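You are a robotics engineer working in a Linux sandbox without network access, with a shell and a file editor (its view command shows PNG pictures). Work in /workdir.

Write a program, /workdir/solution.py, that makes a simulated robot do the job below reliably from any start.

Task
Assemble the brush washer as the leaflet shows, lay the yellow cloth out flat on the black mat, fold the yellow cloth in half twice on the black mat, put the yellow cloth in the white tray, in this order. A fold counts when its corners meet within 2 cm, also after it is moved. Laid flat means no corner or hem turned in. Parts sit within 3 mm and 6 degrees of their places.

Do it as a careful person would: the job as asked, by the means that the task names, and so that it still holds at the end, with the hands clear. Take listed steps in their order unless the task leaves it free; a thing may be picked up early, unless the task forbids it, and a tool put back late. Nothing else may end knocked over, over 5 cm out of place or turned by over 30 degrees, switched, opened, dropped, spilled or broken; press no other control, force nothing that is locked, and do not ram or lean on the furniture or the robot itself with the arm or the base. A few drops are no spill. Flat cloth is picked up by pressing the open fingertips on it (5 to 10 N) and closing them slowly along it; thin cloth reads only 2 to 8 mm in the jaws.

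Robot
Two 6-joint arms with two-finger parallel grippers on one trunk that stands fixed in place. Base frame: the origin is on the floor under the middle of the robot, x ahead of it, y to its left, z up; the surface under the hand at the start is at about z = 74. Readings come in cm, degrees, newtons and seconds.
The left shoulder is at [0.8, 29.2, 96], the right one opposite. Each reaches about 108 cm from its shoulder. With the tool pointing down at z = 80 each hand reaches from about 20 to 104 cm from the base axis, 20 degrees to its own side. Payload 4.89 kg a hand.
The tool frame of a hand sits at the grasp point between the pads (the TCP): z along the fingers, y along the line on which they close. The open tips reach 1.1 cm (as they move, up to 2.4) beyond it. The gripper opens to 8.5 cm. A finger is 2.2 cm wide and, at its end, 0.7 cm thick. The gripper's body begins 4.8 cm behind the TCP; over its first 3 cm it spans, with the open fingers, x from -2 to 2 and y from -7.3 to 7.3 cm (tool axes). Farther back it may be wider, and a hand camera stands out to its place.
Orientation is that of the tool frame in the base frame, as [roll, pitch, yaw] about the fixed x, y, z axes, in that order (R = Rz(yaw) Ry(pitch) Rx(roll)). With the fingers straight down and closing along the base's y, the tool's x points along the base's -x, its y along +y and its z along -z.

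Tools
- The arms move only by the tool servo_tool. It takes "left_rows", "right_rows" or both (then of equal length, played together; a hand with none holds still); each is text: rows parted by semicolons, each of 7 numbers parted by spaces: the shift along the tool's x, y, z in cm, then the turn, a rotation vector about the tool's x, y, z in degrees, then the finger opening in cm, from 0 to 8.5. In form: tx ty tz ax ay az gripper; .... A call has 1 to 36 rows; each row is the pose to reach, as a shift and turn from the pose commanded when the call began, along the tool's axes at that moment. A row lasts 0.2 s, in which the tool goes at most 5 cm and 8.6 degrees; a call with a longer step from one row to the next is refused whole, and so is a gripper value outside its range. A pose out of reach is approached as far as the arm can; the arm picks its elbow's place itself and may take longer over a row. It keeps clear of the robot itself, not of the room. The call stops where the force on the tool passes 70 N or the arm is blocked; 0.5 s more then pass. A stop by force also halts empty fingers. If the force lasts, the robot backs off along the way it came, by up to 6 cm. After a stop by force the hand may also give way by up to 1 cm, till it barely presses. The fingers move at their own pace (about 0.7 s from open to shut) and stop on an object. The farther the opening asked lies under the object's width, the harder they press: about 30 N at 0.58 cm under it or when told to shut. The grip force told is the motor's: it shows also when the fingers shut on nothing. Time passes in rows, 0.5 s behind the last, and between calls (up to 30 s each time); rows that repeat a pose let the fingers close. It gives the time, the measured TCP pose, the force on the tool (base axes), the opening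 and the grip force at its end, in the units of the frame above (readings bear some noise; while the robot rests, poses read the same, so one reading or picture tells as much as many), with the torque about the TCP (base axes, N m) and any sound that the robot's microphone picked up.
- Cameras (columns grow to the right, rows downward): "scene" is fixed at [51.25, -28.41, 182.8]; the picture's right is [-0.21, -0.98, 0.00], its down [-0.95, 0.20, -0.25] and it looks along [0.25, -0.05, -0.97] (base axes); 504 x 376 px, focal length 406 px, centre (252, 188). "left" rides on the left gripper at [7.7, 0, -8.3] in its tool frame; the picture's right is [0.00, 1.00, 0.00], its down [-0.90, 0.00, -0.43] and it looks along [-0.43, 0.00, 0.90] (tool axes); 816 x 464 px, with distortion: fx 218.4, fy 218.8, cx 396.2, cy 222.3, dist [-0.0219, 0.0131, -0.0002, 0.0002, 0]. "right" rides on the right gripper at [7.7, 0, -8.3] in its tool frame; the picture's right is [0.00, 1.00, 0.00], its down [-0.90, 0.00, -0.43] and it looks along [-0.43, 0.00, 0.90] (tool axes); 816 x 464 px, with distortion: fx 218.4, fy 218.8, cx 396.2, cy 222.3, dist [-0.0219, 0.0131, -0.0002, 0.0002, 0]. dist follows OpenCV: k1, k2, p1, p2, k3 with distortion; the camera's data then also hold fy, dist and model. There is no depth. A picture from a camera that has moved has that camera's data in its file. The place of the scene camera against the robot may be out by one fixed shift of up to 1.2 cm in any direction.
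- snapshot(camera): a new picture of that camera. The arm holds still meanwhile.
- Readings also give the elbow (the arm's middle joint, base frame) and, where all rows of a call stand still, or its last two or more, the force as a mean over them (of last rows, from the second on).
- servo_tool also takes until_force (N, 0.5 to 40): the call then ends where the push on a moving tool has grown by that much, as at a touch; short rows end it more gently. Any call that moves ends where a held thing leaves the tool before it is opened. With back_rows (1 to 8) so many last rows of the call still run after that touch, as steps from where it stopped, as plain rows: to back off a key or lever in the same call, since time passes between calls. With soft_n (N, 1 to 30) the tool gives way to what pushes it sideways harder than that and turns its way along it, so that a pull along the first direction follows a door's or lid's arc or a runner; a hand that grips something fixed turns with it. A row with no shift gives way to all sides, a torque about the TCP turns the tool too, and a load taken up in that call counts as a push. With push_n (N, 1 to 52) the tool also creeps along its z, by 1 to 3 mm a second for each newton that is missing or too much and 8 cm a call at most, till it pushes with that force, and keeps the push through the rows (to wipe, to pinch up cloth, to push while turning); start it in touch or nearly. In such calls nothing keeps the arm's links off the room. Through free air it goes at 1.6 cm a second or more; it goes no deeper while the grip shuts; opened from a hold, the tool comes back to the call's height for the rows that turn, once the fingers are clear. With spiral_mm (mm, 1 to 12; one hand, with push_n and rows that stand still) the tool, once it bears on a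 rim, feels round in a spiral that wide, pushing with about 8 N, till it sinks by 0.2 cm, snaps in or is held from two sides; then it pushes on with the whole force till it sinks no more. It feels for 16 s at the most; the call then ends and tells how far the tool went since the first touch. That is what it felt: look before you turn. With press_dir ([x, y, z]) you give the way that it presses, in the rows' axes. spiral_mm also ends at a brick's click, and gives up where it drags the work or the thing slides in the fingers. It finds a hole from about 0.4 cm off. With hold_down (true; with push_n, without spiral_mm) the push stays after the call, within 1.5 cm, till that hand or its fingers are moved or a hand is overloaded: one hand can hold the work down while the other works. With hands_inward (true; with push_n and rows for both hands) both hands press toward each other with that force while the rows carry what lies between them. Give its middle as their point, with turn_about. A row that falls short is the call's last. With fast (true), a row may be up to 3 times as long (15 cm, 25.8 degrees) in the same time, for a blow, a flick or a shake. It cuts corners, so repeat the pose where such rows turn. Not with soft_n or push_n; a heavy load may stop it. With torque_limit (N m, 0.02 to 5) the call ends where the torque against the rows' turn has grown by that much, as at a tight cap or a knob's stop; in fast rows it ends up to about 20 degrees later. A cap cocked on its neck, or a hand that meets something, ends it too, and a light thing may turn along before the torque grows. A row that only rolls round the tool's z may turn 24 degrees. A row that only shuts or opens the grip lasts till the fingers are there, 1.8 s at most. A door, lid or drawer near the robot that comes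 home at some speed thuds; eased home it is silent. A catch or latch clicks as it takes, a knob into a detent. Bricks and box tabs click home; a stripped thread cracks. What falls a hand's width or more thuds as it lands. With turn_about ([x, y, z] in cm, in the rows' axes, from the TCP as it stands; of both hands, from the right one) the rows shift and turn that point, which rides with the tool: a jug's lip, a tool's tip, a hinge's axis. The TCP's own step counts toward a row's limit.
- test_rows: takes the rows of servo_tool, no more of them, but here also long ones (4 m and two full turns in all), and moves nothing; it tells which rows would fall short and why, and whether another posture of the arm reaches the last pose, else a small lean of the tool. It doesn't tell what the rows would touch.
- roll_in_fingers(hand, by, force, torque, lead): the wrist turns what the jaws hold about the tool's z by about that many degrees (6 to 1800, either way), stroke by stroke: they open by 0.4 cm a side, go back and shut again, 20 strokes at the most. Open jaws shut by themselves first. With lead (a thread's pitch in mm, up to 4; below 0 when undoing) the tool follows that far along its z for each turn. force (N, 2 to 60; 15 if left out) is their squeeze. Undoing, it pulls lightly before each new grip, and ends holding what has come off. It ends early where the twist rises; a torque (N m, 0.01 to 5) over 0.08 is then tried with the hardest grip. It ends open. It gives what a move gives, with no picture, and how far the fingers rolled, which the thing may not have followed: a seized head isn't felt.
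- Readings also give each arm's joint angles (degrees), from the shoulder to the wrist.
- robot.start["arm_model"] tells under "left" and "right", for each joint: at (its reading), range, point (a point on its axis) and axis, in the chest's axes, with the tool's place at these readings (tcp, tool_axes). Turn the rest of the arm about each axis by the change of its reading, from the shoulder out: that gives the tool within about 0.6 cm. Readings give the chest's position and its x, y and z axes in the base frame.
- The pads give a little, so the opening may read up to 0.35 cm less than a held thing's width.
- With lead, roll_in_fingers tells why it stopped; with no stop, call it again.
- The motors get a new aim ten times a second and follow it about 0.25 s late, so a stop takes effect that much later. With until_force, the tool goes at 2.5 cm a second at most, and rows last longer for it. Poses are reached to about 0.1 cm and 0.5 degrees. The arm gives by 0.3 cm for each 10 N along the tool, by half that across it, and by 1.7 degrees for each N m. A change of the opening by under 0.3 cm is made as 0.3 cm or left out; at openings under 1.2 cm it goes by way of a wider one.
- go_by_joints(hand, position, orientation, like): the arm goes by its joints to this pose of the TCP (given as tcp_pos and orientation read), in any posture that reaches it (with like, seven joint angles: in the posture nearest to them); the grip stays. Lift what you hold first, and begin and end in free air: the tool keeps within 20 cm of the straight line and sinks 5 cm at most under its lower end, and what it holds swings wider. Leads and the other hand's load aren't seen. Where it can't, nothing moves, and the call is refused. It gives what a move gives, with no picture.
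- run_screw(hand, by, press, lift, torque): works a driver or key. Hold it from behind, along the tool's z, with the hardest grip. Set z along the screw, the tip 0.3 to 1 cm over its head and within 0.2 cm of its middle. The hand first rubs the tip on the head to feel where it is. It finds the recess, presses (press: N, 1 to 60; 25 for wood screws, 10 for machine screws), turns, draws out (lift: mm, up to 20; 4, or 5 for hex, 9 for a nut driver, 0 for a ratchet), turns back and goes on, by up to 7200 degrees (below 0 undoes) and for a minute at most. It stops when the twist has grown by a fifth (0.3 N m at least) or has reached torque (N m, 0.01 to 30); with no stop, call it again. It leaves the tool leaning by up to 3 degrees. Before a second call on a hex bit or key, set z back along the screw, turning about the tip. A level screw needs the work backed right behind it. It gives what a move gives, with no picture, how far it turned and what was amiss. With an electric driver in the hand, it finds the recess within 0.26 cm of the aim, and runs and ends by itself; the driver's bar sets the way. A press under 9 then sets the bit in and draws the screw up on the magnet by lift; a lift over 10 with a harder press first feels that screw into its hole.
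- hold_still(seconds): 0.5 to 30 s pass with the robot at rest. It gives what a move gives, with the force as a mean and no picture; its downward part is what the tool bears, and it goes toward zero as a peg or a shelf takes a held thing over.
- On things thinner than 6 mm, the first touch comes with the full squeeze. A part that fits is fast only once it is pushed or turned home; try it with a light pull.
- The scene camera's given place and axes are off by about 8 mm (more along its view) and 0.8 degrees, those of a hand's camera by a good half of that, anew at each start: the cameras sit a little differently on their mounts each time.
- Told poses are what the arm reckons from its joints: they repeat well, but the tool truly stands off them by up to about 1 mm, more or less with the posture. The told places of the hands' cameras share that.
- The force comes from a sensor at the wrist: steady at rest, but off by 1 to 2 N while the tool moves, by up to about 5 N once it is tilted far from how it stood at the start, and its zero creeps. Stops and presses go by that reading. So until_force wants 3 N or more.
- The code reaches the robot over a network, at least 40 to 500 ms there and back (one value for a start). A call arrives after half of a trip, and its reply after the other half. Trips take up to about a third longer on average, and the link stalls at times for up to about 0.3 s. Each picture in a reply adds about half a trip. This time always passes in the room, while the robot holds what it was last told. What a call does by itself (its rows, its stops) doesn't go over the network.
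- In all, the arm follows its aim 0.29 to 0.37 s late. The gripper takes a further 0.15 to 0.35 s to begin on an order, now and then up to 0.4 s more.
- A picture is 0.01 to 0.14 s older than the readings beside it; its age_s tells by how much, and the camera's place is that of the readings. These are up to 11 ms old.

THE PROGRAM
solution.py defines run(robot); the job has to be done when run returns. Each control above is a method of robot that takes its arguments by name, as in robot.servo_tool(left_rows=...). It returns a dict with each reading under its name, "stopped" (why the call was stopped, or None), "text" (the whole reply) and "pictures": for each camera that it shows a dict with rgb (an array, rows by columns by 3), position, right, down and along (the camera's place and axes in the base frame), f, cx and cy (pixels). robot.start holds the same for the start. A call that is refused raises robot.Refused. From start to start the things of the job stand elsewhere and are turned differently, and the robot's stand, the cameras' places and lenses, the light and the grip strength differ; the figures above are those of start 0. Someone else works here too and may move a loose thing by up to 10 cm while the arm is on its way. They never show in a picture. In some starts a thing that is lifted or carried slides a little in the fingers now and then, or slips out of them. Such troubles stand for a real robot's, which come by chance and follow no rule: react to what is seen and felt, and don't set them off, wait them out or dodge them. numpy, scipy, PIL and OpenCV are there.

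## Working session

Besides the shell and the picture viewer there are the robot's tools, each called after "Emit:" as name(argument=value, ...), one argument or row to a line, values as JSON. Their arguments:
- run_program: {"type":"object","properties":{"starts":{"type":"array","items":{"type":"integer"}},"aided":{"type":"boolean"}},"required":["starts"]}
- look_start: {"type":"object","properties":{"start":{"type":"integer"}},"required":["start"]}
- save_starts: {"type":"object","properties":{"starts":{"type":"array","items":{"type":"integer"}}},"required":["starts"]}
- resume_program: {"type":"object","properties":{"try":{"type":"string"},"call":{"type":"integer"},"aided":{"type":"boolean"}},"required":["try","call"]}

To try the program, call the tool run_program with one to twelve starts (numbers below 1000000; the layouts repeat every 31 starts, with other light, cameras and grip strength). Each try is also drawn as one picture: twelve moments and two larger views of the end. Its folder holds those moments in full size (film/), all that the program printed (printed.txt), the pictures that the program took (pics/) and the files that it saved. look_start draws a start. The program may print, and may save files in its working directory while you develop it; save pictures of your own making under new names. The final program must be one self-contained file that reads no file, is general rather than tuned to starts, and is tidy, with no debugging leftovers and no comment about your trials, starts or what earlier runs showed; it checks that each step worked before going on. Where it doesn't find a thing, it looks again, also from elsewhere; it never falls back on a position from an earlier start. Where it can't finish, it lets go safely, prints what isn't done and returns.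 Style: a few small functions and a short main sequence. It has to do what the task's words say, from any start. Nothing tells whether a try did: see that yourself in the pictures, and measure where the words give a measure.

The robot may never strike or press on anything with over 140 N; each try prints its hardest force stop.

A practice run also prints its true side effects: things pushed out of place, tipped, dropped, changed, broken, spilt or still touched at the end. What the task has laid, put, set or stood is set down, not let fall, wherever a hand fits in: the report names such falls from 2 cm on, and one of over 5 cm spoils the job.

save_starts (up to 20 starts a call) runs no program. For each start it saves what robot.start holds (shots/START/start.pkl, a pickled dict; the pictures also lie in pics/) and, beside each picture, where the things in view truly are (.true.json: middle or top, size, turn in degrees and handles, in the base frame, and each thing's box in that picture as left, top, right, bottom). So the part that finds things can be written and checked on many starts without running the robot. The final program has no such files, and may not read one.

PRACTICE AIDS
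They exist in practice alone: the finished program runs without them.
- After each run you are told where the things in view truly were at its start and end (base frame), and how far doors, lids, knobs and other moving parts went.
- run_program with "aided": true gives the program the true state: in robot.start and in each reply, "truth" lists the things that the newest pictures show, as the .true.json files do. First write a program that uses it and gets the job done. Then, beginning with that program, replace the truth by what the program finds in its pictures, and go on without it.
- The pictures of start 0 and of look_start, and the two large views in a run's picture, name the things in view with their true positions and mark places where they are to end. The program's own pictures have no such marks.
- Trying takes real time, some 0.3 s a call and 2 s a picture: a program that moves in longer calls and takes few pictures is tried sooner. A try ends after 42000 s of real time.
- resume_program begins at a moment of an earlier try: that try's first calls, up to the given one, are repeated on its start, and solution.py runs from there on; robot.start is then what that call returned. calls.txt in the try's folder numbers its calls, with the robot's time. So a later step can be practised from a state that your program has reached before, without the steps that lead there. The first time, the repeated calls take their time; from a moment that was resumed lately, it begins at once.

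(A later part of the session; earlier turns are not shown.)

```bash
cd /workdir && ls && ls dev src && wc -l src/*.py && cat src/00_head.py src/10_view.py src/15_rig.py
```

```text
__pycache__
dev
log.txt
pics
runs
shots
solution.py
src
start0
summ.py
summ2.py
viz
dev:
brief.py
cam.py
crop.py
data6.py
dims.py
env.py
exp1.py
exp2.py
exp3.py
exp4.py
expA.py
expB.py
expC.py
expD.py
expE.py
heaps.py
ids.py
ids.py.txt
ids.txt
kin.py
ld.py
lg.sh
looks.py
mock.py
mock2.py
mock3.py
mont.py
motion0.py
pics.py
r1.py
r2.py
r3.py
r4.py
res.sh
sheet.py
spy.py
src_011
src_012
src_016
src_017
t_cal.py
t_parts.py
tab.py
trA.py
trC.py

src:
00_head.py
10_view.py
15_rig.py
20_parts_vision.py
30_assembly.py
40_cloth_vision.py
50_pinch.py
60_cloth.py
90_main.py
   46 src/00_head.py
  136 src/10_view.py
  169 src/15_rig.py
  138 src/20_parts_vision.py
  261 src/30_assembly.py
   64 src/40_cloth_vision.py
  194 src/50_pinch.py
  248 src/60_cloth.py
   12 src/90_main.py
 1268 total
"""Assemble the brush washer, lay the cloth flat, fold it twice and put it in the tray.

Lengths are in cm and angles in degrees, in the base frame; a heading is an angle about z.
"""
import contextlib
import itertools
import re

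import cv2
import numpy as np
from scipy.optimize import least_squares
from scipy.spatial.transform import Rotation as Rot

LEFT, RIGHT = HANDS = ('left', 'right')
UP = np.array([0.0, 0.0, 1.0])
TABLE_Z = 74.0
MAT_Z = TABLE_Z + 0.2
MAT_SIZE = np.array([40.0, 42.0])


class Failed(Exception):
    """A step did not work out."""


def unit(heading):
    return np.array([np.cos(np.radians(heading)), np.sin(np.radians(heading)), 0.0])


def heading_of(v):
    return np.degrees(np.arctan2(v[1], v[0]))


def wrap(angle, period=360):
    return (angle + period / 2) % period - period / 2


def spin(heading):
    return Rot.from_euler('z', heading, degrees=True)


def at_height(p, z):
    return np.array([p[0], p[1], z], float)


def apart(a, b):
    return np.hypot(a[0] - b[0], a[1] - b[1])


# ---------------------------------------------------------------- pictures

class View:
    """A hand camera's picture. `mount` holds the camera's shift and turn on its hand, and the arm's shift."""
    CLEAR_ROWS = 258

    def __init__(self, picture, mount):
        self.rgb = np.asarray(picture['rgb'], np.float32)
        self.told = np.array(picture['position'], float)
        self.told_axes = np.array([picture[k] for k in ('right', 'down', 'along')], float).T
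        self.focal = np.array([picture['f'], picture['fy']])
        self.centre = np.array([picture['cx'], picture['cy']])
        self.dist = np.array(picture['dist'], float)
        self.mount = mount

    @property
    def eye(self):
        return self.told + self.told_axes @ self.mount[:3] + self.mount[6:]

    @property
    def axes(self):
        return self.told_axes @ Rot.from_rotvec(self.mount[3:6], degrees=True).as_matrix()

    def pixels(self, points):
        q = (np.asarray(points, float) - self.eye) @ self.axes
        x, y = np.moveaxis(np.clip(q[..., :2] / np.maximum(q[..., 2:], 1e-3), -3, 3), -1, 0)
        k1, k2, p1, p2, k3 = self.dist
        r2 = x * x + y * y
        k = 1 + r2 * (k1 + r2 * (k2 + r2 * k3))
        bent = [x * k + 2 * p1 * x * y + p2 * (r2 + 2 * x * x), y * k + p1 * (r2 + 2 * y * y) + 2 * p2 * x * y]
        return np.stack(bent, -1) * self.focal + self.centre

    def clear(self, uv, margin=2):
        """Which pixels lie in the picture and clear of the open gripper."""
        u, v = uv[..., 0], uv[..., 1]
        return (u > margin) & (u < self.rgb.shape[1] - 1 - margin) & (v > margin) & (v < self.CLEAR_ROWS - margin)

    def colours(self, uv):
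        return cv2.remap(self.rgb, uv.astype(np.float32), None, cv2.INTER_LINEAR)

    def normals(self, points, along):
        """Pixels of points on edges, and the edges' unit normals in the picture."""
        uv = self.pixels(points)
        t = self.pixels(points + 0.05 * along) - uv
        return uv, t[:, ::-1] * [1, -1] / (np.linalg.norm(t, axis=1, keepdims=True) + 1e-9)

    def profiles(self, uv, normals, reach):
        offsets = np.arange(-reach, reach + 0.1, 0.5)
        return offsets, self.colours(uv[:, None] + offsets[:, None] * normals[:, None])


class Plan:
    """A square-celled map of a level plane; rows run along x and columns along y."""

    def __init__(self, low, high, z, cell):
        self.low, self.cell = np.array(low[:2], float), cell
        x, y = np.meshgrid(np.arange(low[0], high[0], cell), np.arange(low[1], high[1], cell), indexing='ij')
        self.points = np.stack([x, y, np.full_like(x, z)], -1)

    def draw(self, view):
        uv = view.pixels(self.points)
        return view.colours(uv), view.clear(uv)


def peaks(strength, offsets):
    """Offset of each row's highest value, to a fraction of a step."""
    k = np.clip(strength.argmax(1), 1, strength.shape[1] - 2)
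    a, b, c = (strength[np.arange(len(k)), k + i] for i in (-1, 0, 1))
    return offsets[k] + np.clip((a - c) / (2 * (a - 2 * b + c) - 1e-9), -1, 1) * (offsets[1] - offsets[0])


def mat_rim(mat, eye=None):
    """Points round the mat (x, y, heading), with the rim's direction and the outward direction at each."""
    points, along, outward = [], [], []
    for k in range(4):
        out, side = unit(mat[2] + 90 * k), unit(mat[2] + 90 * k + 90)
        middle = at_height(mat, MAT_Z) + out * MAT_SIZE[k % 2] / 2
        if eye is not None and (eye - middle) @ out > 0:
            middle[2] = TABLE_Z
        s = np.linspace(-0.48, 0.48, 40) * MAT_SIZE[1 - k % 2]
        points.append(middle + s[:, None] * side)
        along += [side] * len(s)
        outward += [out] * len(s)
    return np.vstack(points), np.array(along), np.array(outward)


def find_mat(view):
    """The mat's rough place: the rectangle that is darkest inside its rim and brightest outside."""
    plan = Plan((40, -85), (125, 20), MAT_Z, 0.5)
    rgb, seen = plan.draw(view)
    light = np.log(rgb.min(2) + 10)
    light = np.where(seen, light - np.median(light[seen]), 0).astype(np.float32)
    best = (0.3, None)
    for turn in range(-44, 46, 2):
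        points, _, outward = mat_rim((0, 0, turn))
        kernel = np.zeros((129, 129), np.float32)
        for side in (-1, 1):
            np.add.at(kernel, tuple(np.rint((points + 0.8 * side * outward)[:, :2] / plan.cell + 64).astype(int).T), side)
        score = cv2.filter2D(light, -1, kernel / len(points), borderType=cv2.BORDER_CONSTANT)
        if score.max() > best[0]:
            best = (score.max(), np.append(plan.points.reshape(-1, 3)[score.argmax(), :2], turn))
    return best[1]


def rim_pixels(view, mat, reach):
    """Where the mat's rim shows: which rim points, their pixels and the rim's normals there."""
    points, along, outward = mat_rim(mat, view.eye)
    uv, normals = view.normals(points, along)
    normals *= np.sign(((view.pixels(points + 0.05 * outward) - uv) * normals).sum(1))[:, None]
    offsets, rgb = view.profiles(uv, normals, reach + 2)
    light = rgb.mean(2)
    shift = peaks(light[:, 4:] - light[:, :-4], offsets[2:-2])
    uv = uv + shift[:, None] * normals
    inside, outside = (view.colours((uv + side * 3 * normals)[None])[0] for side in (-1, 1))
    good = view.clear(uv, 5) & (abs(shift) < reach - 0.5) & (outside.min(1) > 1.4 * inside.max(1) + 10)
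    return good, uv[good], normals[good]


def calibrate(views, mounts, mat):
    """Fit both cameras' mounts and the mat's place to the mat's rim in all views; returns the mat."""
    def misfit(x, found):
        mounts[LEFT][:], mounts[RIGHT][:] = x[3:12], x[12:]
        errors = [((view.pixels(mat_rim(x[:3], view.eye)[0][good]) - uv) * normals).sum(1)
                  for view, (good, uv, normals) in zip(views, found)]
        return np.concatenate(errors + [x[3:] * np.tile([1, 1, 1, 1.5, 1.5, 1.5, 3, 3, 4], 2)])

    x = np.concatenate([mat, mounts[LEFT], mounts[RIGHT]])
    for reach in (12, 5, 3):
        found = [rim_pixels(view, x[:3], reach) for view in views]
        x = least_squares(misfit, x, args=(found,), loss='cauchy', f_scale=reach / 6).x
        errors = misfit(x, found)
    if len(errors) < 40 * len(views) or np.median(abs(errors)) > 0.6:
        raise Failed('the cameras could not be set against the mat')
    return x[:3]


# ---------------------------------------------------------------- moving the hands

SHOULDER = {LEFT: np.array([6.0, 42.0, 96.0]), RIGHT: np.array([6.0, -42.0, 96.0])}
FINGER = 2.37
FULL_STRETCH, FULL_ROLL = 80.0, 170.0
FREE_Z = TABLE_Z + 12


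def tilt(lean):
    return Rot.from_rotvec([lean[1], -lean[0], 0], degrees=True)


class Pose:
    """A hand's pose: where its shut fingertips are, the heading of its camera's side, and its opening.

    `lean` is a level vector, in degrees, toward which the fingers are tipped from straight down.
    """

    def __init__(self, tip, heading, lean=(0, 0, 0), opening=0.0):
        self.tip, self.heading, self.lean, self.opening = np.array(tip, float), heading, np.array(lean, float), opening
        self.rotation = tilt(self.lean) * Rot.from_euler('xz', [180, heading], degrees=True)
        x, _, z = self.rotation.as_matrix().T
        self.tcp = self.tip - FINGER * z + 1.1 * abs(x[2]) * UP

    @staticmethod
    def of(tcp, rotation, opening):
        x, _, z = rotation.as_matrix().T
        lean = np.degrees(np.arccos(np.clip(-z[2], -1, 1))) * unit(heading_of(z))
        return Pose(tcp + FINGER * z - 1.1 * abs(x[2]) * UP, heading_of(tilt(lean).inv().apply(x)), lean, opening)

    def but(self, **changes):
        return Pose(**{**{k: getattr(self, k) for k in ('tip', 'heading', 'lean', 'opening')}, **changes})

    def moved(self, shift):
        return self.but(tip=self.tip + shift)

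    def backed(self, distance):
        return self.moved(self.rotation.apply([0, 0, -distance]))

    def toward(self, goal, share):
        mixed = (getattr(self, k) * (1 - share) + getattr(goal, k) * share for k in ('tip', 'heading', 'lean'))
        return Pose(*mixed, goal.opening)


def arm_at(hand, pose):
    """How far the arm is stretched, how far its wrist is rolled, and the camera's heading with no roll."""
    x, _, z = pose.rotation.as_matrix().T
    wrist = pose.tcp - 24.2 * z - SHOULDER[hand]
    swing = heading_of(wrist) + np.degrees(np.arcsin(13.4 / np.hypot(*wrist[:2]))) * (1 if hand == LEFT else -1)
    link = np.cross(z, unit(swing + 90))
    link /= np.linalg.norm(link)
    forearm = wrist - 10 * link
    return np.hypot(forearm @ unit(swing), forearm[2]), heading_of([-x @ link, np.cross(link, x) @ z]), swing + 180


def reaches(hand, pose):
    stretch, roll, _ = arm_at(hand, pose)
    return stretch < FULL_STRETCH and abs(roll) < FULL_ROLL


def suited(hand, pose, toward=None, spare=0):
    """The pose leaned outward as far as the reach asks, with its heading counted as the wrist rolls."""
    toward = heading_of(pose.tip - SHOULDER[hand]) if toward is None else toward
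    for extra in range(50):
        leaned = pose.but(lean=pose.lean + extra * unit(toward))
        stretch, roll, home = arm_at(hand, leaned)
        if stretch + spare < FULL_STRETCH + 0.6:
            return leaned.but(heading=home + roll + wrap(pose.heading - home - roll))
    raise Failed(f'the {hand} hand cannot reach {pose.tip.round()}')


def other(hand):
    return LEFT if hand == RIGHT else RIGHT


class Rig:
    """The robot, with its latest readings and what is known about its cameras."""

    def __init__(self, robot):
        self.robot, self.readings = robot, robot.start
        self.mounts = {hand: np.zeros(9) for hand in HANDS}
        self.opening = {hand: float(np.clip(self.width(hand), 0, 8.5)) for hand in HANDS}

    def width(self, hand):
        return self.readings[hand + '_grip_width']

    def wrench(self, hand):
        return np.array([self.readings[hand + '_ft_force'], self.readings[hand + '_moment']])

    def pose(self, hand):
        rotation = Rot.from_euler('xyz', self.readings[hand + '_orientation'], degrees=True)
        return Pose.of(self.readings[hand + '_tcp_pos'] + self.mounts[hand][6:], rotation, self.opening[hand])

    def look(self, hand):
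        return View(self.robot.snapshot(camera=hand)['pictures'][hand], self.mounts[hand])

    def play(self, rows, **options):
        """One call through a list of poses for each hand; returns why it was stopped, if it was."""
        for hand, poses in rows.items():
            now = self.pose(hand)
            back = now.rotation.inv()
            numbers = [(*back.apply(p.tcp - now.tcp), *(back * p.rotation).as_rotvec(degrees=True), p.opening)
                       for p in poses]
            options[hand + '_rows'] = ';'.join(' '.join(f'{n:.3f}' for n in row) for row in numbers)
        try:
            self.readings = self.robot.servo_tool(**options)
        except self.robot.Refused as refusal:
            raise Failed(f'a move was refused: {refusal}')
        self.opening.update({hand: poses[-1].opening for hand, poses in rows.items()})
        return self.readings['stopped']

    def go(self, *ways, step=4.5, settle=0, **options):
        """Go through the ways, each a pose for every hand that moves; returns whether an awaited touch came."""
        last = {hand: suited(hand, self.pose(hand)) for hand in ways[0]}
        rows = []
        for way in ways:
            goal = {hand: suited(hand, way[hand]) for hand in last}
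            turn = max(abs(goal[h].heading - last[h].heading) + np.linalg.norm(goal[h].lean - last[h].lean) for h in last)
            shift = max(np.linalg.norm(goal[h].tip - last[h].tip) for h in last)
            count = int(max(turn / 8, shift / step)) + 1
            rows += [{h: last[h].toward(goal[h], (k + 1) / count) for h in last} for k in range(count)]
            last = goal
        rows += [last] * settle
        for first in range(0, len(rows), 36):
            part, widths = rows[first:first + 36], {hand: self.width(hand) for hand in last}
            stopped = self.play({hand: [row[hand] for row in part] for hand in last}, **options) or ''
            if 'as much as was asked' in stopped:
                return True
            if 'left the tool' in stopped and all(self.width(hand) > widths[hand] - 0.15 for hand in last):
                rest = rows[first + int(re.search(r'row (\d+)', stopped)[1]):]
                return bool(rest) and self.go(*rest, step=step, **options)
            if stopped or max(np.linalg.norm(self.pose(h).tip - part[-1][h].tip) for h in last) > 1.5:
                raise Failed(stopped or 'a hand fell short of its pose')
        return False

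    def travel(self, goals):
        """Rise, cross over above everything on the table, and come to rest at the goals."""
        now = {hand: self.pose(hand) for hand in goals}
        high = [{h: pose.but(tip=at_height(pose.tip, max(pose.tip[2], FREE_Z))) for h, pose in way.items()}
                for way in (now, goals)]
        self.go(*high, goals, settle=2)

    def look_from(self, hand, tip, heading, lean=(0, 0, 0)):
        self.travel({hand: Pose(tip, heading, lean, 8.5), other(hand): PARKED[other(hand)]})
        return self.look(hand)

    def set_opening(self, hand, opening):
        self.play({hand: [self.pose(hand).but(opening=opening)] * 2})


PARKED = {LEFT: Pose((52, 38, 98), 160, opening=8.5), RIGHT: Pose((60, -55, 98), 190, opening=8.5)}


def survey(rig):
    """Find the mat and set both cameras against it; returns the mat and the views of the parts beside it."""
    for place in ((79, -33, 100), (72, -20, 108), (72, -48, 108)):
        views = [rig.look_from(RIGHT, place, 180)]
        mat = find_mat(views[0])
        if mat is not None:
            break
    else:
        raise Failed('the black mat was not found')
    stops = [(RIGHT, -6, -6, 18, 100), (RIGHT, -4, 8, 23, 310), (RIGHT, -8, 26, 13, 190), (RIGHT, -8, 30, 15, 270),
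             (RIGHT, 7, 30, 17, 250), (LEFT, 6, 34, 16, 90), (LEFT, -9, 34, 15, 90), (LEFT, -10, 28, 21, 20),
             (LEFT, -10, 20, 13, 110), (LEFT, -8, 26, 24, 190)]
    views += [rig.look_from(hand, (mat[0] + x, mat[1] + y, TABLE_Z + z), heading) for hand, x, y, z, heading in stops]
    return calibrate(views, rig.mounts, mat), views[4:8]
```

```bash
cd /workdir && cat src/40_cloth_vision.py src/50_pinch.py
```

```text
# ---------------------------------------------------------------- seeing the cloth

CLOTH = 29.3


def silhouette(view, centre, reach, z=MAT_Z + 0.15):
    """The outline of the largest yellow patch near a place, as points on the plane at height z."""
    plan = Plan(centre[:2] - reach, centre[:2] + reach, z, reach / 170)
    rgb, seen = plan.draw(view)
    red, green, blue = np.moveaxis(rgb, -1, 0)
    strength = (green - blue) * (seen & (green > 0.58 * red) & (blue < 0.62 * green))
    yellow = strength > np.maximum(0.45 * cv2.dilate(strength, np.ones((7, 7))), 14)
    patches = cv2.findContours(cv2.morphologyEx(yellow.astype(np.uint8), cv2.MORPH_OPEN, np.ones((2, 2))),
                               cv2.RETR_EXTERNAL, cv2.CHAIN_APPROX_NONE)[0]
    patch = max(patches, key=cv2.contourArea, default=None)
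    if patch is None or cv2.contourArea(patch) * plan.cell ** 2 < 2:
        raise Failed('the cloth is not in sight')
    return plan.points[patch[:, 0, 1], patch[:, 0, 0]]


def extreme(points, heading):
    """The point of an outline that lies farthest toward a heading."""
    ahead = points @ unit(heading)
    tip = points[ahead > ahead.max() - 0.25].mean(0)
    return tip + (ahead.max() - tip @ unit(heading)) * unit(heading)


def straight_edge(points, start, end):
    """The line that fits the middle of the outline between two of its points, as (a, b, c) of ax + by + c = 0."""
    along = unit(heading_of(end - start))
    share = (points - start) @ along / max(apart(start, end), 1)
    middle = points[(abs(share - 0.5) < 0.36) & (abs((points - start) @ np.cross(UP, along)) < 3), :2]
    if len(middle) < 5:
        middle = np.array([start, end + 0.1 * along])[:, :2]
    dx, dy, x, y = cv2.fitLine(middle.astype(np.float32), cv2.DIST_HUBER, 0.1, 0.01, 0.01).ravel()
    return np.array([dy, -dx, dx * y - dy * x])


class Shape:
    """The cloth from above: its `tips`, and the `corners` where its straight edges would meet.

    Both run near left, near right, far right, far left; side k runs from corner k to the next.
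    """

    def __init__(self, points):
        flat = points[:, :2].astype(np.float32)
        self.points, self.share = points, cv2.contourArea(flat) / CLOTH ** 2
        self.turn = wrap(cv2.minAreaRect(flat)[2], 90)
        self.outward = self.turn + np.array([135, 225, 315, 45])
        self.tips = np.array([extreme(points, heading) for heading in self.outward])
        edges = np.array([straight_edge(points, self.tips[k], self.tips[(k + 1) % 4]) for k in range(4)])
        self.corners = np.array([at_height(c / (c[2] + 1e-9), points[0, 2]) for c in np.cross(np.roll(edges, 1, 0), edges)])
        self.sides = np.linalg.norm(self.corners - np.roll(self.corners, -1, 0), axis=1)
        self.missing = np.array([(c - t) @ unit(h) for c, t, h in zip(self.corners, self.tips, self.outward)])

    def is_whole(self):
        return self.share > 0.95 and self.sides.min() > CLOTH - 0.8

    def is_folded(self, folds, leeway=0.0):
        """Whether no layer stands out from the outline that so many folds leave."""
        longest = (CLOTH + 1.6 if folds == 1 else CLOTH / 2 + 1.4, CLOTH / 2 + (1.1 if folds == 1 else 1.4))
        return 0.9 < self.share * 2 ** folds < 1.16 + leeway / 10 and (self.sides < np.tile(longest, 2) + leeway).all()


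# ---------------------------------------------------------------- pinching the cloth

LAYER = 0.22
FINGERTIP = 0.7


def shortfall(opening):
    """How far short of their shut length the fingers end at an opening."""
    return 0.027 * max(opening - 2.6, 0) * (opening - 0.4)


def sideways(hand, pose, spare=0):
    """The pose leaned as far as the reach asks, but only so that both fingertips stay level."""
    return suited(hand, pose, pose.heading + 180 * (unit(pose.heading) @ (pose.tip - SHOULDER[hand]) < 0), spare)


def camera_side(hand, place, closing, wish):
    """Of the two headings that close the fingers along a line, the one nearer to the wish that the wrist allows."""
    poses = [suited(hand, Pose(place, closing + turn)) for turn in (90, -90)]
    return min(poses, key=lambda pose: (abs(arm_at(hand, pose)[1]) > 165, abs(pose.heading - wish))).heading


class Grip:
    """Two fingertips set down `outer` and `inner` cm in from a corner; the inner one stays put.

    An outer finger that starts beside the cloth stands lower, on the mat, and so pushes all layers up.
    With both fingers on the cloth, only the top layer comes.
    """
    least, window = 0.09, 1.8

    def __init__(self, hand, point, inward, wish, outer=-1, inner=3.2, layers=1, turn=0, lean=0):
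        self.hand, self.point, self.inward, self.closing = hand, point, inward, inward + turn
        self.inner, self.opening, self.layers = inner, inner - outer, layers
        self.rise = self.step = (0.11 + 0.06 * layers) * (outer < 0)
        self.camera = camera_side(hand, point, self.closing, wish)
        self.lean = sideways(hand, Pose(self.middle(0) + 2 * UP, self.camera, lean * unit(inward))).lean

    def middle(self, opening):
        return self.point + unit(self.inward) * (self.inner - opening / 2)

    def pose(self, opening, height=0):
        slope = self.rise / (max(opening, 2) + FINGERTIP)
        z = MAT_Z + self.layers * LAYER - slope * (opening + FINGERTIP) / 2 - shortfall(opening) + height
        return Pose(at_height(self.middle(max(opening, 0.4)), z), self.camera,
                    self.lean + np.degrees(slope) * unit(self.closing), opening)

    def aim(self, view):
        """Correct the grip's point from a close view."""
        points = silhouette(view, self.point, 8, MAT_Z + 0.7 * self.layers * LAYER)
        along, across = (abs((points - self.point) @ unit(self.inward + turn)) for turn in (0, 90))
        points = points[(along < 2.5) & (across < self.window)]
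        if not len(points):
            raise Failed('the cloth has moved')
        self.point, self.rise = extreme(points, self.inward + 180), self.step

    def holds(self, rig):
        return self.least < rig.width(self.hand) < 1.5


class Ridge(Grip):
    """Both fingertips close along an edge onto a point of it, raising a ridge across all layers of the cloth."""
    window = 0.3

    def __init__(self, hand, point, inward, wish, layers=1, lean=0, inset=1.5):
        self.inset, self.least = inset, 0.09 if layers == 1 else 0.3
        super().__init__(hand, point, inward, wish, 0, 4, layers, turn=90, lean=lean)

    def middle(self, opening):
        return self.point + self.inset * unit(self.inward)


def stroke(rig, grips, openings):
    """Press on the cloth and go through the openings; returns why it was stopped, if it was."""
    rows = {}
    for hand, grip in grips.items():
        height = rig.pose(hand).tip[2] - grip.pose(rig.width(hand)).tip[2]
        rows[hand] = [grip.pose(opening, height) for opening in openings]
    return rig.play(rows, push_n=8)


def load_on(rig, grip, unloaded):
    """Which fingertip bears the press: from -1 for the outer one alone to 1 for the inner one alone."""
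    force, moment = rig.wrench(grip.hand) - unloaded
    along, across = unit(grip.closing), unit(grip.closing + 90)
    offset = -(100 * moment @ across + FINGER * force @ along) / max(force[2], 3)
    return np.clip(2 * offset / (grip.opening + FINGERTIP), -1, 1)


def press(rig, grips, opening):
    """Set the open fingertips down, and tip the tools till both fingers bear."""
    rig.go({hand: grip.pose(opening, 1.0) for hand, grip in grips.items()}, settle=4)
    unloaded = {hand: rig.wrench(hand) for hand in grips}
    stroke(rig, grips, [opening] * 4)
    for change in (0.12, 0.09, 0.06, 0.03):
        stroke(rig, grips, [opening] * 3)
        loads = {grip: load_on(rig, grip, unloaded[hand]) for hand, grip in grips.items()}
        if max(map(abs, loads.values())) < 0.55:
            return
        for grip, load in loads.items():
            grip.rise = min(grip.rise + change * load, grip.step + 0.2)


def pinch_once(rig, grips):
    """Press the open fingertips on the cloth, close them slowly along it, and lift a little."""
    opening = max(grip.opening for grip in grips.values())
    rig.travel({hand: grip.pose(opening).backed(6) for hand, grip in grips.items()})
    for hand, grip in grips.items():
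        grip.aim(rig.look(hand))
    press(rig, grips, opening)
    for _ in range(3):
        if not stroke(rig, grips, [*np.arange(min(map(rig.width, grips)) - 0.4, 1.15, -0.4), 0, 0, 0]):
            break
    for _ in range(3):
        if not rig.play({hand: [grip.pose(0, height) for height in (0.7, 1.5)] for hand, grip in grips.items()}):
            break


def pinch(rig, grips):
    for _ in range(3):
        pinch_once(rig, grips)
        grips = {hand: grip for hand, grip in grips.items() if not grip.holds(rig)}
        if not grips:
            return
        let_go(rig, {hand: grip.closing + 180 for hand, grip in grips.items()}, 4)
    raise Failed('the cloth could not be pinched up')


def pinch_ridges(rig, grips):
    """Pinch up ridges; if one lacks a layer, stroke them all flat again."""
    pinch_once(rig, grips)
    if not all(grip.holds(rig) for grip in grips.values()):
        rig.go({hand: grip.pose(0, 0.4) for hand, grip in grips.items()})
        stroke(rig, grips, [0] * 4)
        stroke(rig, grips, np.arange(1.3, 4.6, 0.4))
        rig.go({hand: grip.pose(4.5).backed(6) for hand, grip in grips.items()})
        raise Failed('the fingers did not catch every layer')


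def pinch_pair(rig, grips):
    """Pinch with both hands: at once if they have room, else the nearer first, which then leans aside."""
    if apart(grips[LEFT].point, grips[RIGHT].point) > 26:
        return pinch(rig, grips)
    first, second = sorted(HANDS, key=lambda hand: grips[hand].point[0])
    rig.travel({second: PARKED[second]})
    pinch(rig, {first: grips[first]})
    rig.go({first: rig.pose(first).but(lean=24 * unit(heading_of(grips[second].point - grips[first].point)))})
    pinch(rig, {second: grips[second]})


def let_go(rig, outward, widest, **push):
    """Move each outer finger outward while the inner one stays, then lift; a push strokes the cloth flat."""
    if push:
        rig.play({hand: [rig.pose(hand)] * 2 for hand in outward}, **push)
    rows = {}
    for hand, heading in outward.items():
        now, width = rig.pose(hand), max(rig.width(hand), 0.3)
        _, side, down = now.rotation.as_matrix().T
        side = side * np.sign(side @ unit(heading))
        rows[hand] = [now.moved(side * (opening - width) / 2 + down * shortfall(opening)).but(opening=opening)
                      for opening in np.linspace(1.3, widest, int(2 * widest) - 1)]
    rig.play(rows, **push)
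    rig.go(*({hand: rig.pose(hand).moved(z * UP) for hand in outward} for z in (0.3, 6)), step=2)


def poise(rig, place, height, line, opening=0.0, bias=0.0):
    """Bring the right hand over a place, its fingers one behind the other along a line; returns its pose."""
    pose = Pose(at_height(place, MAT_Z + height), camera_side(RIGHT, place, line, 180), bias * unit(line), opening)
    rig.travel({RIGHT: sideways(RIGHT, pose, 3)})
    return rig.pose(RIGHT)


def iron(rig, corner, outward):
    """Hold the cloth down with one finger and stroke it flat with the other, out over a corner."""
    pose = poise(rig, corner - 6.5 * unit(outward), 1.4, outward, 1.3, 0.8)
    rig.play({RIGHT: [pose] * 4}, push_n=5)
    let_go(rig, {RIGHT: outward}, 8.3, push_n=5)


def pat(rig, corner, outward, height, drift):
    """Press a raised corner down; drifting inward on the way draws out a tip that points down."""
    pose = poise(rig, corner - 1.4 * unit(outward), height, outward)
    shares = (*np.linspace(0.125, 1, 8), 1, 1, 1, 0.8, 0.6, 0.4, 0.2, 0)
    rig.play({RIGHT: [pose.moved(-share * drift * unit(outward)) for share in shares]}, push_n=5)
    rig.go({RIGHT: rig.pose(RIGHT).moved(4 * UP)}, step=1)


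def tap(rig, point, outward, depth):
    """Push the shut fingers along the mat against an edge, so that the layers that stand out slide in."""
    pose = poise(rig, point + 2.2 * unit(outward), 0.6, outward)
    rig.go({RIGHT: pose.moved(-1.2 * UP)}, step=0.15, until_force=3)
    pose = rig.pose(RIGHT).moved(0.1 * UP)
    rig.go(*({RIGHT: pose.moved(-way * unit(outward))} for way in (0, 1.5 + depth, 1.5 + depth, 0)), step=0.4)
```

```bash
cd /workdir && cat src/60_cloth.py src/90_main.py
```

```text
# ---------------------------------------------------------------- spreading, folding and carrying the cloth

HANG = 31
VEE, DRAW, HEM = 18, 5, 0.6
TAP = (1.0, 1.2)


def inward_at(shape, corner):
    """The heading from a point of the outline into the cloth that lies round it."""
    ring = np.array([unit(heading) for heading in range(0, 360, 4)])
    outline = shape.points[:, :2].astype(np.float32)
    inside = [cv2.pointPolygonTest(outline, (corner + 5 * v)[:2].tolist(), False) > 0 for v in ring]
    return heading_of(ring[inside].sum(0))


def pair(left, right, twists):
    """Both hands with their tips at two points and their wrists apart; the cameras face outward, turned by the twists."""
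    axis = heading_of(right - left)
    lean = 1.2 * max(25 - apart(left, right), 0) * unit(axis)
    return {LEFT: Pose(left, axis + 180 - twists[0], lean), RIGHT: Pose(right, axis + twists[1], -lean)}


class Cloth:
    """The steps with the cloth. It is laid by drawing it up over the table's near edge, which smooths it."""

    def __init__(self, rig, mat):
        self.rig, self.mat = rig, at_height(mat, MAT_Z)
        self.near, self.left = mat[0] - MAT_SIZE[0] / 2, mat[1] + MAT_SIZE[1] / 2
        self.folds, self.layered, self.strokes = 0, False, np.zeros(4, int)

    def look(self, *places):
        """The cloth's shape, seen from over the first of the places, or else of the table, where it shows."""
        for place in (*places, *(self.mat + offset for offset in ((-3, 2, 0), (-3, -30, 0), (-3, 20, 0)))):
            self.rig.travel({LEFT: Pose(self.mat + (-20, 50, 24), 110, opening=4),
                             RIGHT: Pose(at_height(place, MAT_Z) + (7, 0, 25), 180, (-8, 0, 0), 8.5)})
            with contextlib.suppress(Failed):
                return Shape(silhouette(self.rig.look(RIGHT), place, 28, MAT_Z + 0.15 + 0.4 * (self.folds == 2)))
        raise Failed('the yellow cloth was not found')

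    def check_held(self, hands=HANDS):
        if min(map(self.rig.width, hands)) < Grip.least:
            raise Failed('the cloth slipped out of the fingers')

    def span(self):
        return apart(self.rig.pose(LEFT).tip, self.rig.pose(RIGHT).tip)

    def abreast(self, x, y, z, span, twists):
        left = np.array([self.near + x, y, MAT_Z + z])
        return {hand: sideways(hand, pose, 1.2) for hand, pose in pair(left, left - (0, span, 0), twists).items()}

    def hang(self, y, span):
        """Lift the held edge and swing it round till the cloth hangs from hands that are side by side."""
        left, right = self.rig.pose(LEFT), self.rig.pose(RIGHT)
        axis = heading_of(right.tip - left.tip)
        twists = np.array([wrap(axis + 180 - left.heading), wrap(right.heading - axis)])
        square, ways = 180 * np.round(twists / 180), []
        for share in np.linspace(0, 1, 5):
            tip = at_height(left.tip + (np.array([self.near + 7, y, 0]) - left.tip) * share, MAT_Z + HANG - 14 * (1 - share))
            ways.append(pair(tip, tip + span * unit(axis + wrap(-90 - axis) * share), twists + (square - twists) * share))
        self.rig.go(*ways, step=3)
        self.check_held()
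        return square

    def spread(self, grips):
        """Hang the cloth from two grips, pull its top edge taut and lay it on the mat."""
        rig, inset = self.rig, 0.7 * grips[LEFT].inner
        y, end = self.left - 2.5 - inset, CLOTH + 2.8 - inset
        pinch_pair(rig, grips)
        square = self.hang(y, np.clip(self.span(), 15, CLOTH - 2 * inset - 2))
        rig.go({RIGHT: rig.pose(RIGHT).moved((0, self.span() - 31, 0))}, step=0.4, until_force=3)
        span = self.span() - 0.5
        ways = [(-9, HANG, 0), (-9, 8, 0), (11.5, 4, -30), (end - 3, 2.5, -45), (end, 0.7, -45)]
        rig.go(*(self.abreast(x, y, z, span, square + twist) for x, z, twist in ways), step=2.5)
        let_go(rig, {LEFT: 45, RIGHT: -45}, grips[LEFT].inner + 0.8, push_n=5)

    def fetch(self, shape, point, goal):
        """With the right hand, draw a point of the outline low over the mat to a goal."""
        rig, inward = self.rig, inward_at(shape, point)
        pinch(rig, {RIGHT: Grip(RIGHT, point, inward, 230)})
        start = rig.pose(RIGHT)
        goal = start.but(tip=at_height(goal, MAT_Z + 0.7))
        rig.go({RIGHT: start.moved(1.2 * UP)}, {RIGHT: goal.moved(2 * UP)}, {RIGHT: goal}, step=2.5)
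        let_go(rig, {RIGHT: inward + 180}, 4, push_n=5)

    def open_out(self, shape):
        """Spread the cloth from two neighbouring corners of its outline; where it lies in layers, by the top one."""
        left, right = extreme(shape.points, 125), extreme(shape.points, 235)
        if shape.share > 0.62:
            left, right = shape.tips[[0, 3]]
        elif apart(left, right) < 11:
            right = extreme(shape.points, 70)
        if min(left[0], right[0]) < self.near + 1:
            far = extreme(shape.points, 0)
            return self.fetch(shape, far, np.minimum(far + (8, 0, 0), self.mat + (16, 12, 0)))
        peel = dict(outer=1.2, inner=5.2, layers=2) if self.layered and shape.share < 0.62 else {}
        if peel and apart(left, right) < 19:
            self.layered = False
            pinch(self.rig, {RIGHT: Grip(RIGHT, left, inward_at(shape, left), 230, **peel)})
            return self.put_down()
        if not reaches(LEFT, Pose(left + 3 * unit(inward_at(shape, left)) + 2 * UP, 90)):
            return self.fetch(shape, left, (self.near + 6, self.left - 5))
        axis = heading_of(right - left)
        self.spread({LEFT: Grip(LEFT, left, inward_at(shape, left), axis + 180, **peel),
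                     RIGHT: Grip(RIGHT, right, inward_at(shape, right), axis + 360, **peel)})
        self.layered, self.strokes = not peel, np.zeros(4, int)

    def smooth(self, shape, corners):
        """Iron corners that are turned in, and pat those that stay so."""
        for k in corners:
            if self.strokes[k] % 2:
                pat(self.rig, shape.corners[k], shape.outward[k], 2.0, 1.6)
            else:
                iron(self.rig, shape.corners[k], shape.outward[k])
            self.strokes[k] += 1

    def put_down(self):
        """Draw whatever the hands still hold onto the mat and let go."""
        rig = self.rig
        shut = [hand for hand in HANDS if rig.opening[hand] == 0]
        holding = [hand for hand in shut if rig.width(hand) > Grip.least]
        for hand in set(shut) - set(holding):
            rig.travel({hand: PARKED[hand]})
        low = all(rig.pose(hand).tip[2] < MAT_Z + 4 and rig.pose(hand).tip[0] > self.near for hand in holding)
        if len(holding) == 1 or not low:
            span = self.span() if len(holding) == 2 else 25
            y = self.left - (-8 if LEFT not in holding else 5 if RIGHT in holding else 12)
            end = 28 if LEFT in holding else 37
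            lifted = {hand: rig.pose(hand).but(tip=at_height(rig.pose(hand).tip, MAT_Z + HANG)) for hand in holding}
            lefts = [np.array([self.near + x, y, MAT_Z + z]) for x, z in ((-7, HANG), (-7, 8), (end - 1, 3), (end, 1))]
            for way in [lifted] + [pair(left, left - (0, span, 0), (0, 0)) for left in lefts]:
                with contextlib.suppress(Failed):
                    rig.go({hand: way[hand] for hand in holding}, step=2.5)
        if holding:
            let_go(rig, dict.fromkeys(holding, 0), 4)

    def fold(self, y):
        """Lift the cloth by both ends of its middle line, so that it hangs doubled, and lay it down like that."""
        rig = self.rig
        held = {hand: rig.pose(hand) for hand in HANDS}
        start = held[LEFT].tip
        turn = wrap(-90 - heading_of(held[RIGHT].tip - start))

        def hands(left, share=1):
            swing = spin(share * turn)
            return {hand: Pose(left + swing.apply(pose.tip - start) * (0.99, 0.99, 0), pose.heading + share * turn,
                               swing.apply(pose.lean)) for hand, pose in held.items()}

        ways = [np.array([self.near + x, y, MAT_Z + z]) for x, z in ((-7, 17), (-7, 6), (8, 4), (14, 2), (15, 1))]
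        top = at_height(start, ways[0][2])
        rig.go(*(hands(top + (ways[0] - top) * share ** 2, share) for share in (0, 0.25, 0.5, 0.75)), *map(hands, ways), step=2.2)
        self.check_held()
        let_go(rig, {LEFT: 0, RIGHT: 0}, 3.5)
        self.folds += 1

    def first_fold(self, shape):
        left, right = (shape.corners[[0, 1]] + shape.corners[[3, 2]]) / 2
        axis = heading_of(right - left)
        pinch_ridges(self.rig, {LEFT: Ridge(LEFT, left, axis, 90), RIGHT: Ridge(RIGHT, right, axis + 180, 270)})
        self.fold(self.left - 4)

    def second_fold(self, shape):
        """Draw the strip by the middle of its fold till both layers rise in a ridge; the other hand takes that."""
        rig, (near, far) = self.rig, (shape.corners[[0, 3]] + shape.corners[[1, 2]]) / 2
        axis = heading_of(far - near)
        fold = Ridge(RIGHT, far, axis + 180, 180, 2, VEE, inset=0.8)
        pinch_ridges(rig, {RIGHT: fold})
        rig.go({RIGHT: fold.pose(0, 2.5).moved(2 * unit(axis))}, {RIGHT: fold.pose(0, 3).moved(DRAW * unit(axis))}, step=0.7)
        hem = Ridge(LEFT, fold.point + (DRAW - CLOTH / 2) * unit(axis), axis, 180, 2, VEE)
        rig.travel({LEFT: hem.pose(6).backed(6)})
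        offsets = silhouette(rig.look(LEFT), hem.point, 9) - hem.point
        along, across = offsets @ unit(axis), offsets @ unit(axis + 90)
        hem.point += np.median([0, *along[(abs(along) < 3) & (abs(abs(across) - 5.5) < 1)]]) * unit(axis)
        rig.go({LEFT: hem.pose(6.5, HEM)}, step=1)
        rig.play({LEFT: [hem.pose(opening, HEM) for opening in (*np.linspace(5.8, 1.2, 8), 0, 0, 0)]})
        if rig.width(LEFT) < 0.35:
            raise Failed('the fingers did not catch both hems')
        self.fold(self.left - 5)
        self.neaten(self.look())

    def neaten(self, shape):
        """Square the stack of corners and press it down."""
        if shape.is_folded(2, leeway=2):
            edge = shape.points[abs((shape.points - shape.corners[0]) @ unit(shape.turn - 90) - TAP[0]) < 1.1]
            beyond = ((edge - shape.corners[0]) @ unit(shape.turn + 180)).max()
            tap(self.rig, shape.corners[0] + TAP[0] * unit(shape.turn - 90) + beyond * unit(shape.turn + 180), shape.turn + 180, TAP[1])
            shape = self.look()
            pat(self.rig, shape.tips[0], shape.outward[0], 2.8, 0)

    def find_tray(self):
        middle = self.mat + (0, -36, 0)
        views = [self.rig.look_from(RIGHT, middle + offset, heading)
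                 for offset, heading in (((6, 3, 24), 180), ((-3, 3, 24), 100), ((-8, 3, 24), 20))]
        confidence, position, rotation = find_part(TRAY, views, middle[:2] - (16, 10), middle[:2] + (16, 12))
        if confidence < 0.4:
            raise Failed('the white tray was not found')
        return position, wrap(heading_of(rotation.apply(unit(0))), 90)

    def stow(self, shape):
        """Draw the packet by its closed corner, which holds all layers, over the tray's rim and into its far corner."""
        rig, (tray, turn) = self.rig, self.find_tray()
        grip = Grip(RIGHT, shape.tips[2], shape.outward[2] + 180, 225, inner=3.3, layers=4)
        pinch(rig, {RIGHT: grip})
        now, out = rig.pose(RIGHT), turn - 45
        end = tray + 7.3 * unit(out - 6)
        entry = end - 24 * unit(out - 7)
        first = heading_of(entry - now.tip)
        stops = [(now.tip + 2.5 * unit(grip.inward + 180), wrap(grip.inward + 180), 3),
                 ((now.tip + entry) / 2, (first + wrap(grip.inward + 180)) / 2, 4), (entry, (first + out) / 2, 5),
                 (end - 8 * unit(out - 3), out + 3, 4), (end - 2 * unit(out), out + 3, 2), (end, out, 1)]
        rig.go(*({RIGHT: Pose(at_height(place, MAT_Z + z), now.heading + wrap(heading - grip.inward - 180),
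                              2.2 * max(self.mat[1] - 34 - place[1], 0) * unit(-90))} for place, heading, z in stops), step=1.5)
        let_go(rig, {RIGHT: out}, grip.inner + 0.5)
        shape = self.look(tray + (-3, 5, 0))
        if abs(spin(-turn).apply(shape.points - tray)[:, :2]).max() > 13 or not shape.is_folded(2, leeway=2):
            self.folds, self.layered = 0, True
            raise Failed('the cloth does not lie folded in the tray')

    def next_step(self):
        """Look at the cloth and do what it needs next; returns whether it is in the tray."""
        shape = self.look()
        if self.folds and not shape.is_folded(self.folds):
            print('The fold is not neat; the cloth is opened again.')
            self.folds, self.layered = 0, True
        turned_in = np.flatnonzero((shape.missing > 0.55) & (self.strokes < 3))
        if self.folds == 2:
            self.stow(shape)
            return True
        if self.folds == 1:
            self.second_fold(shape)
        elif shape.is_whole() and len(turned_in):
            self.smooth(shape, turned_in)
        elif shape.is_whole() and shape.missing.max() < 1.2:
            self.first_fold(shape)
        else:
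            self.open_out(shape)
        return False

    def fold_and_stow(self):
        for _ in range(30):
            try:
                if self.next_step():
                    return
            except Failed as problem:
                print('Trying again:', problem)
                self.put_down()
        raise Failed(f'the cloth is not {("laid flat and folded", "folded twice", "in the tray")[self.folds]}')


def run(robot):
    rig = Rig(robot)
    try:
        mat, views = survey(rig)
        Washer(rig, mat, views).assemble()
        Cloth(rig, mat).fold_and_stow()
    except Failed as problem:
        print('The job is not done:', problem)
    with contextlib.suppress(Failed):
        rig.travel(PARKED)
```

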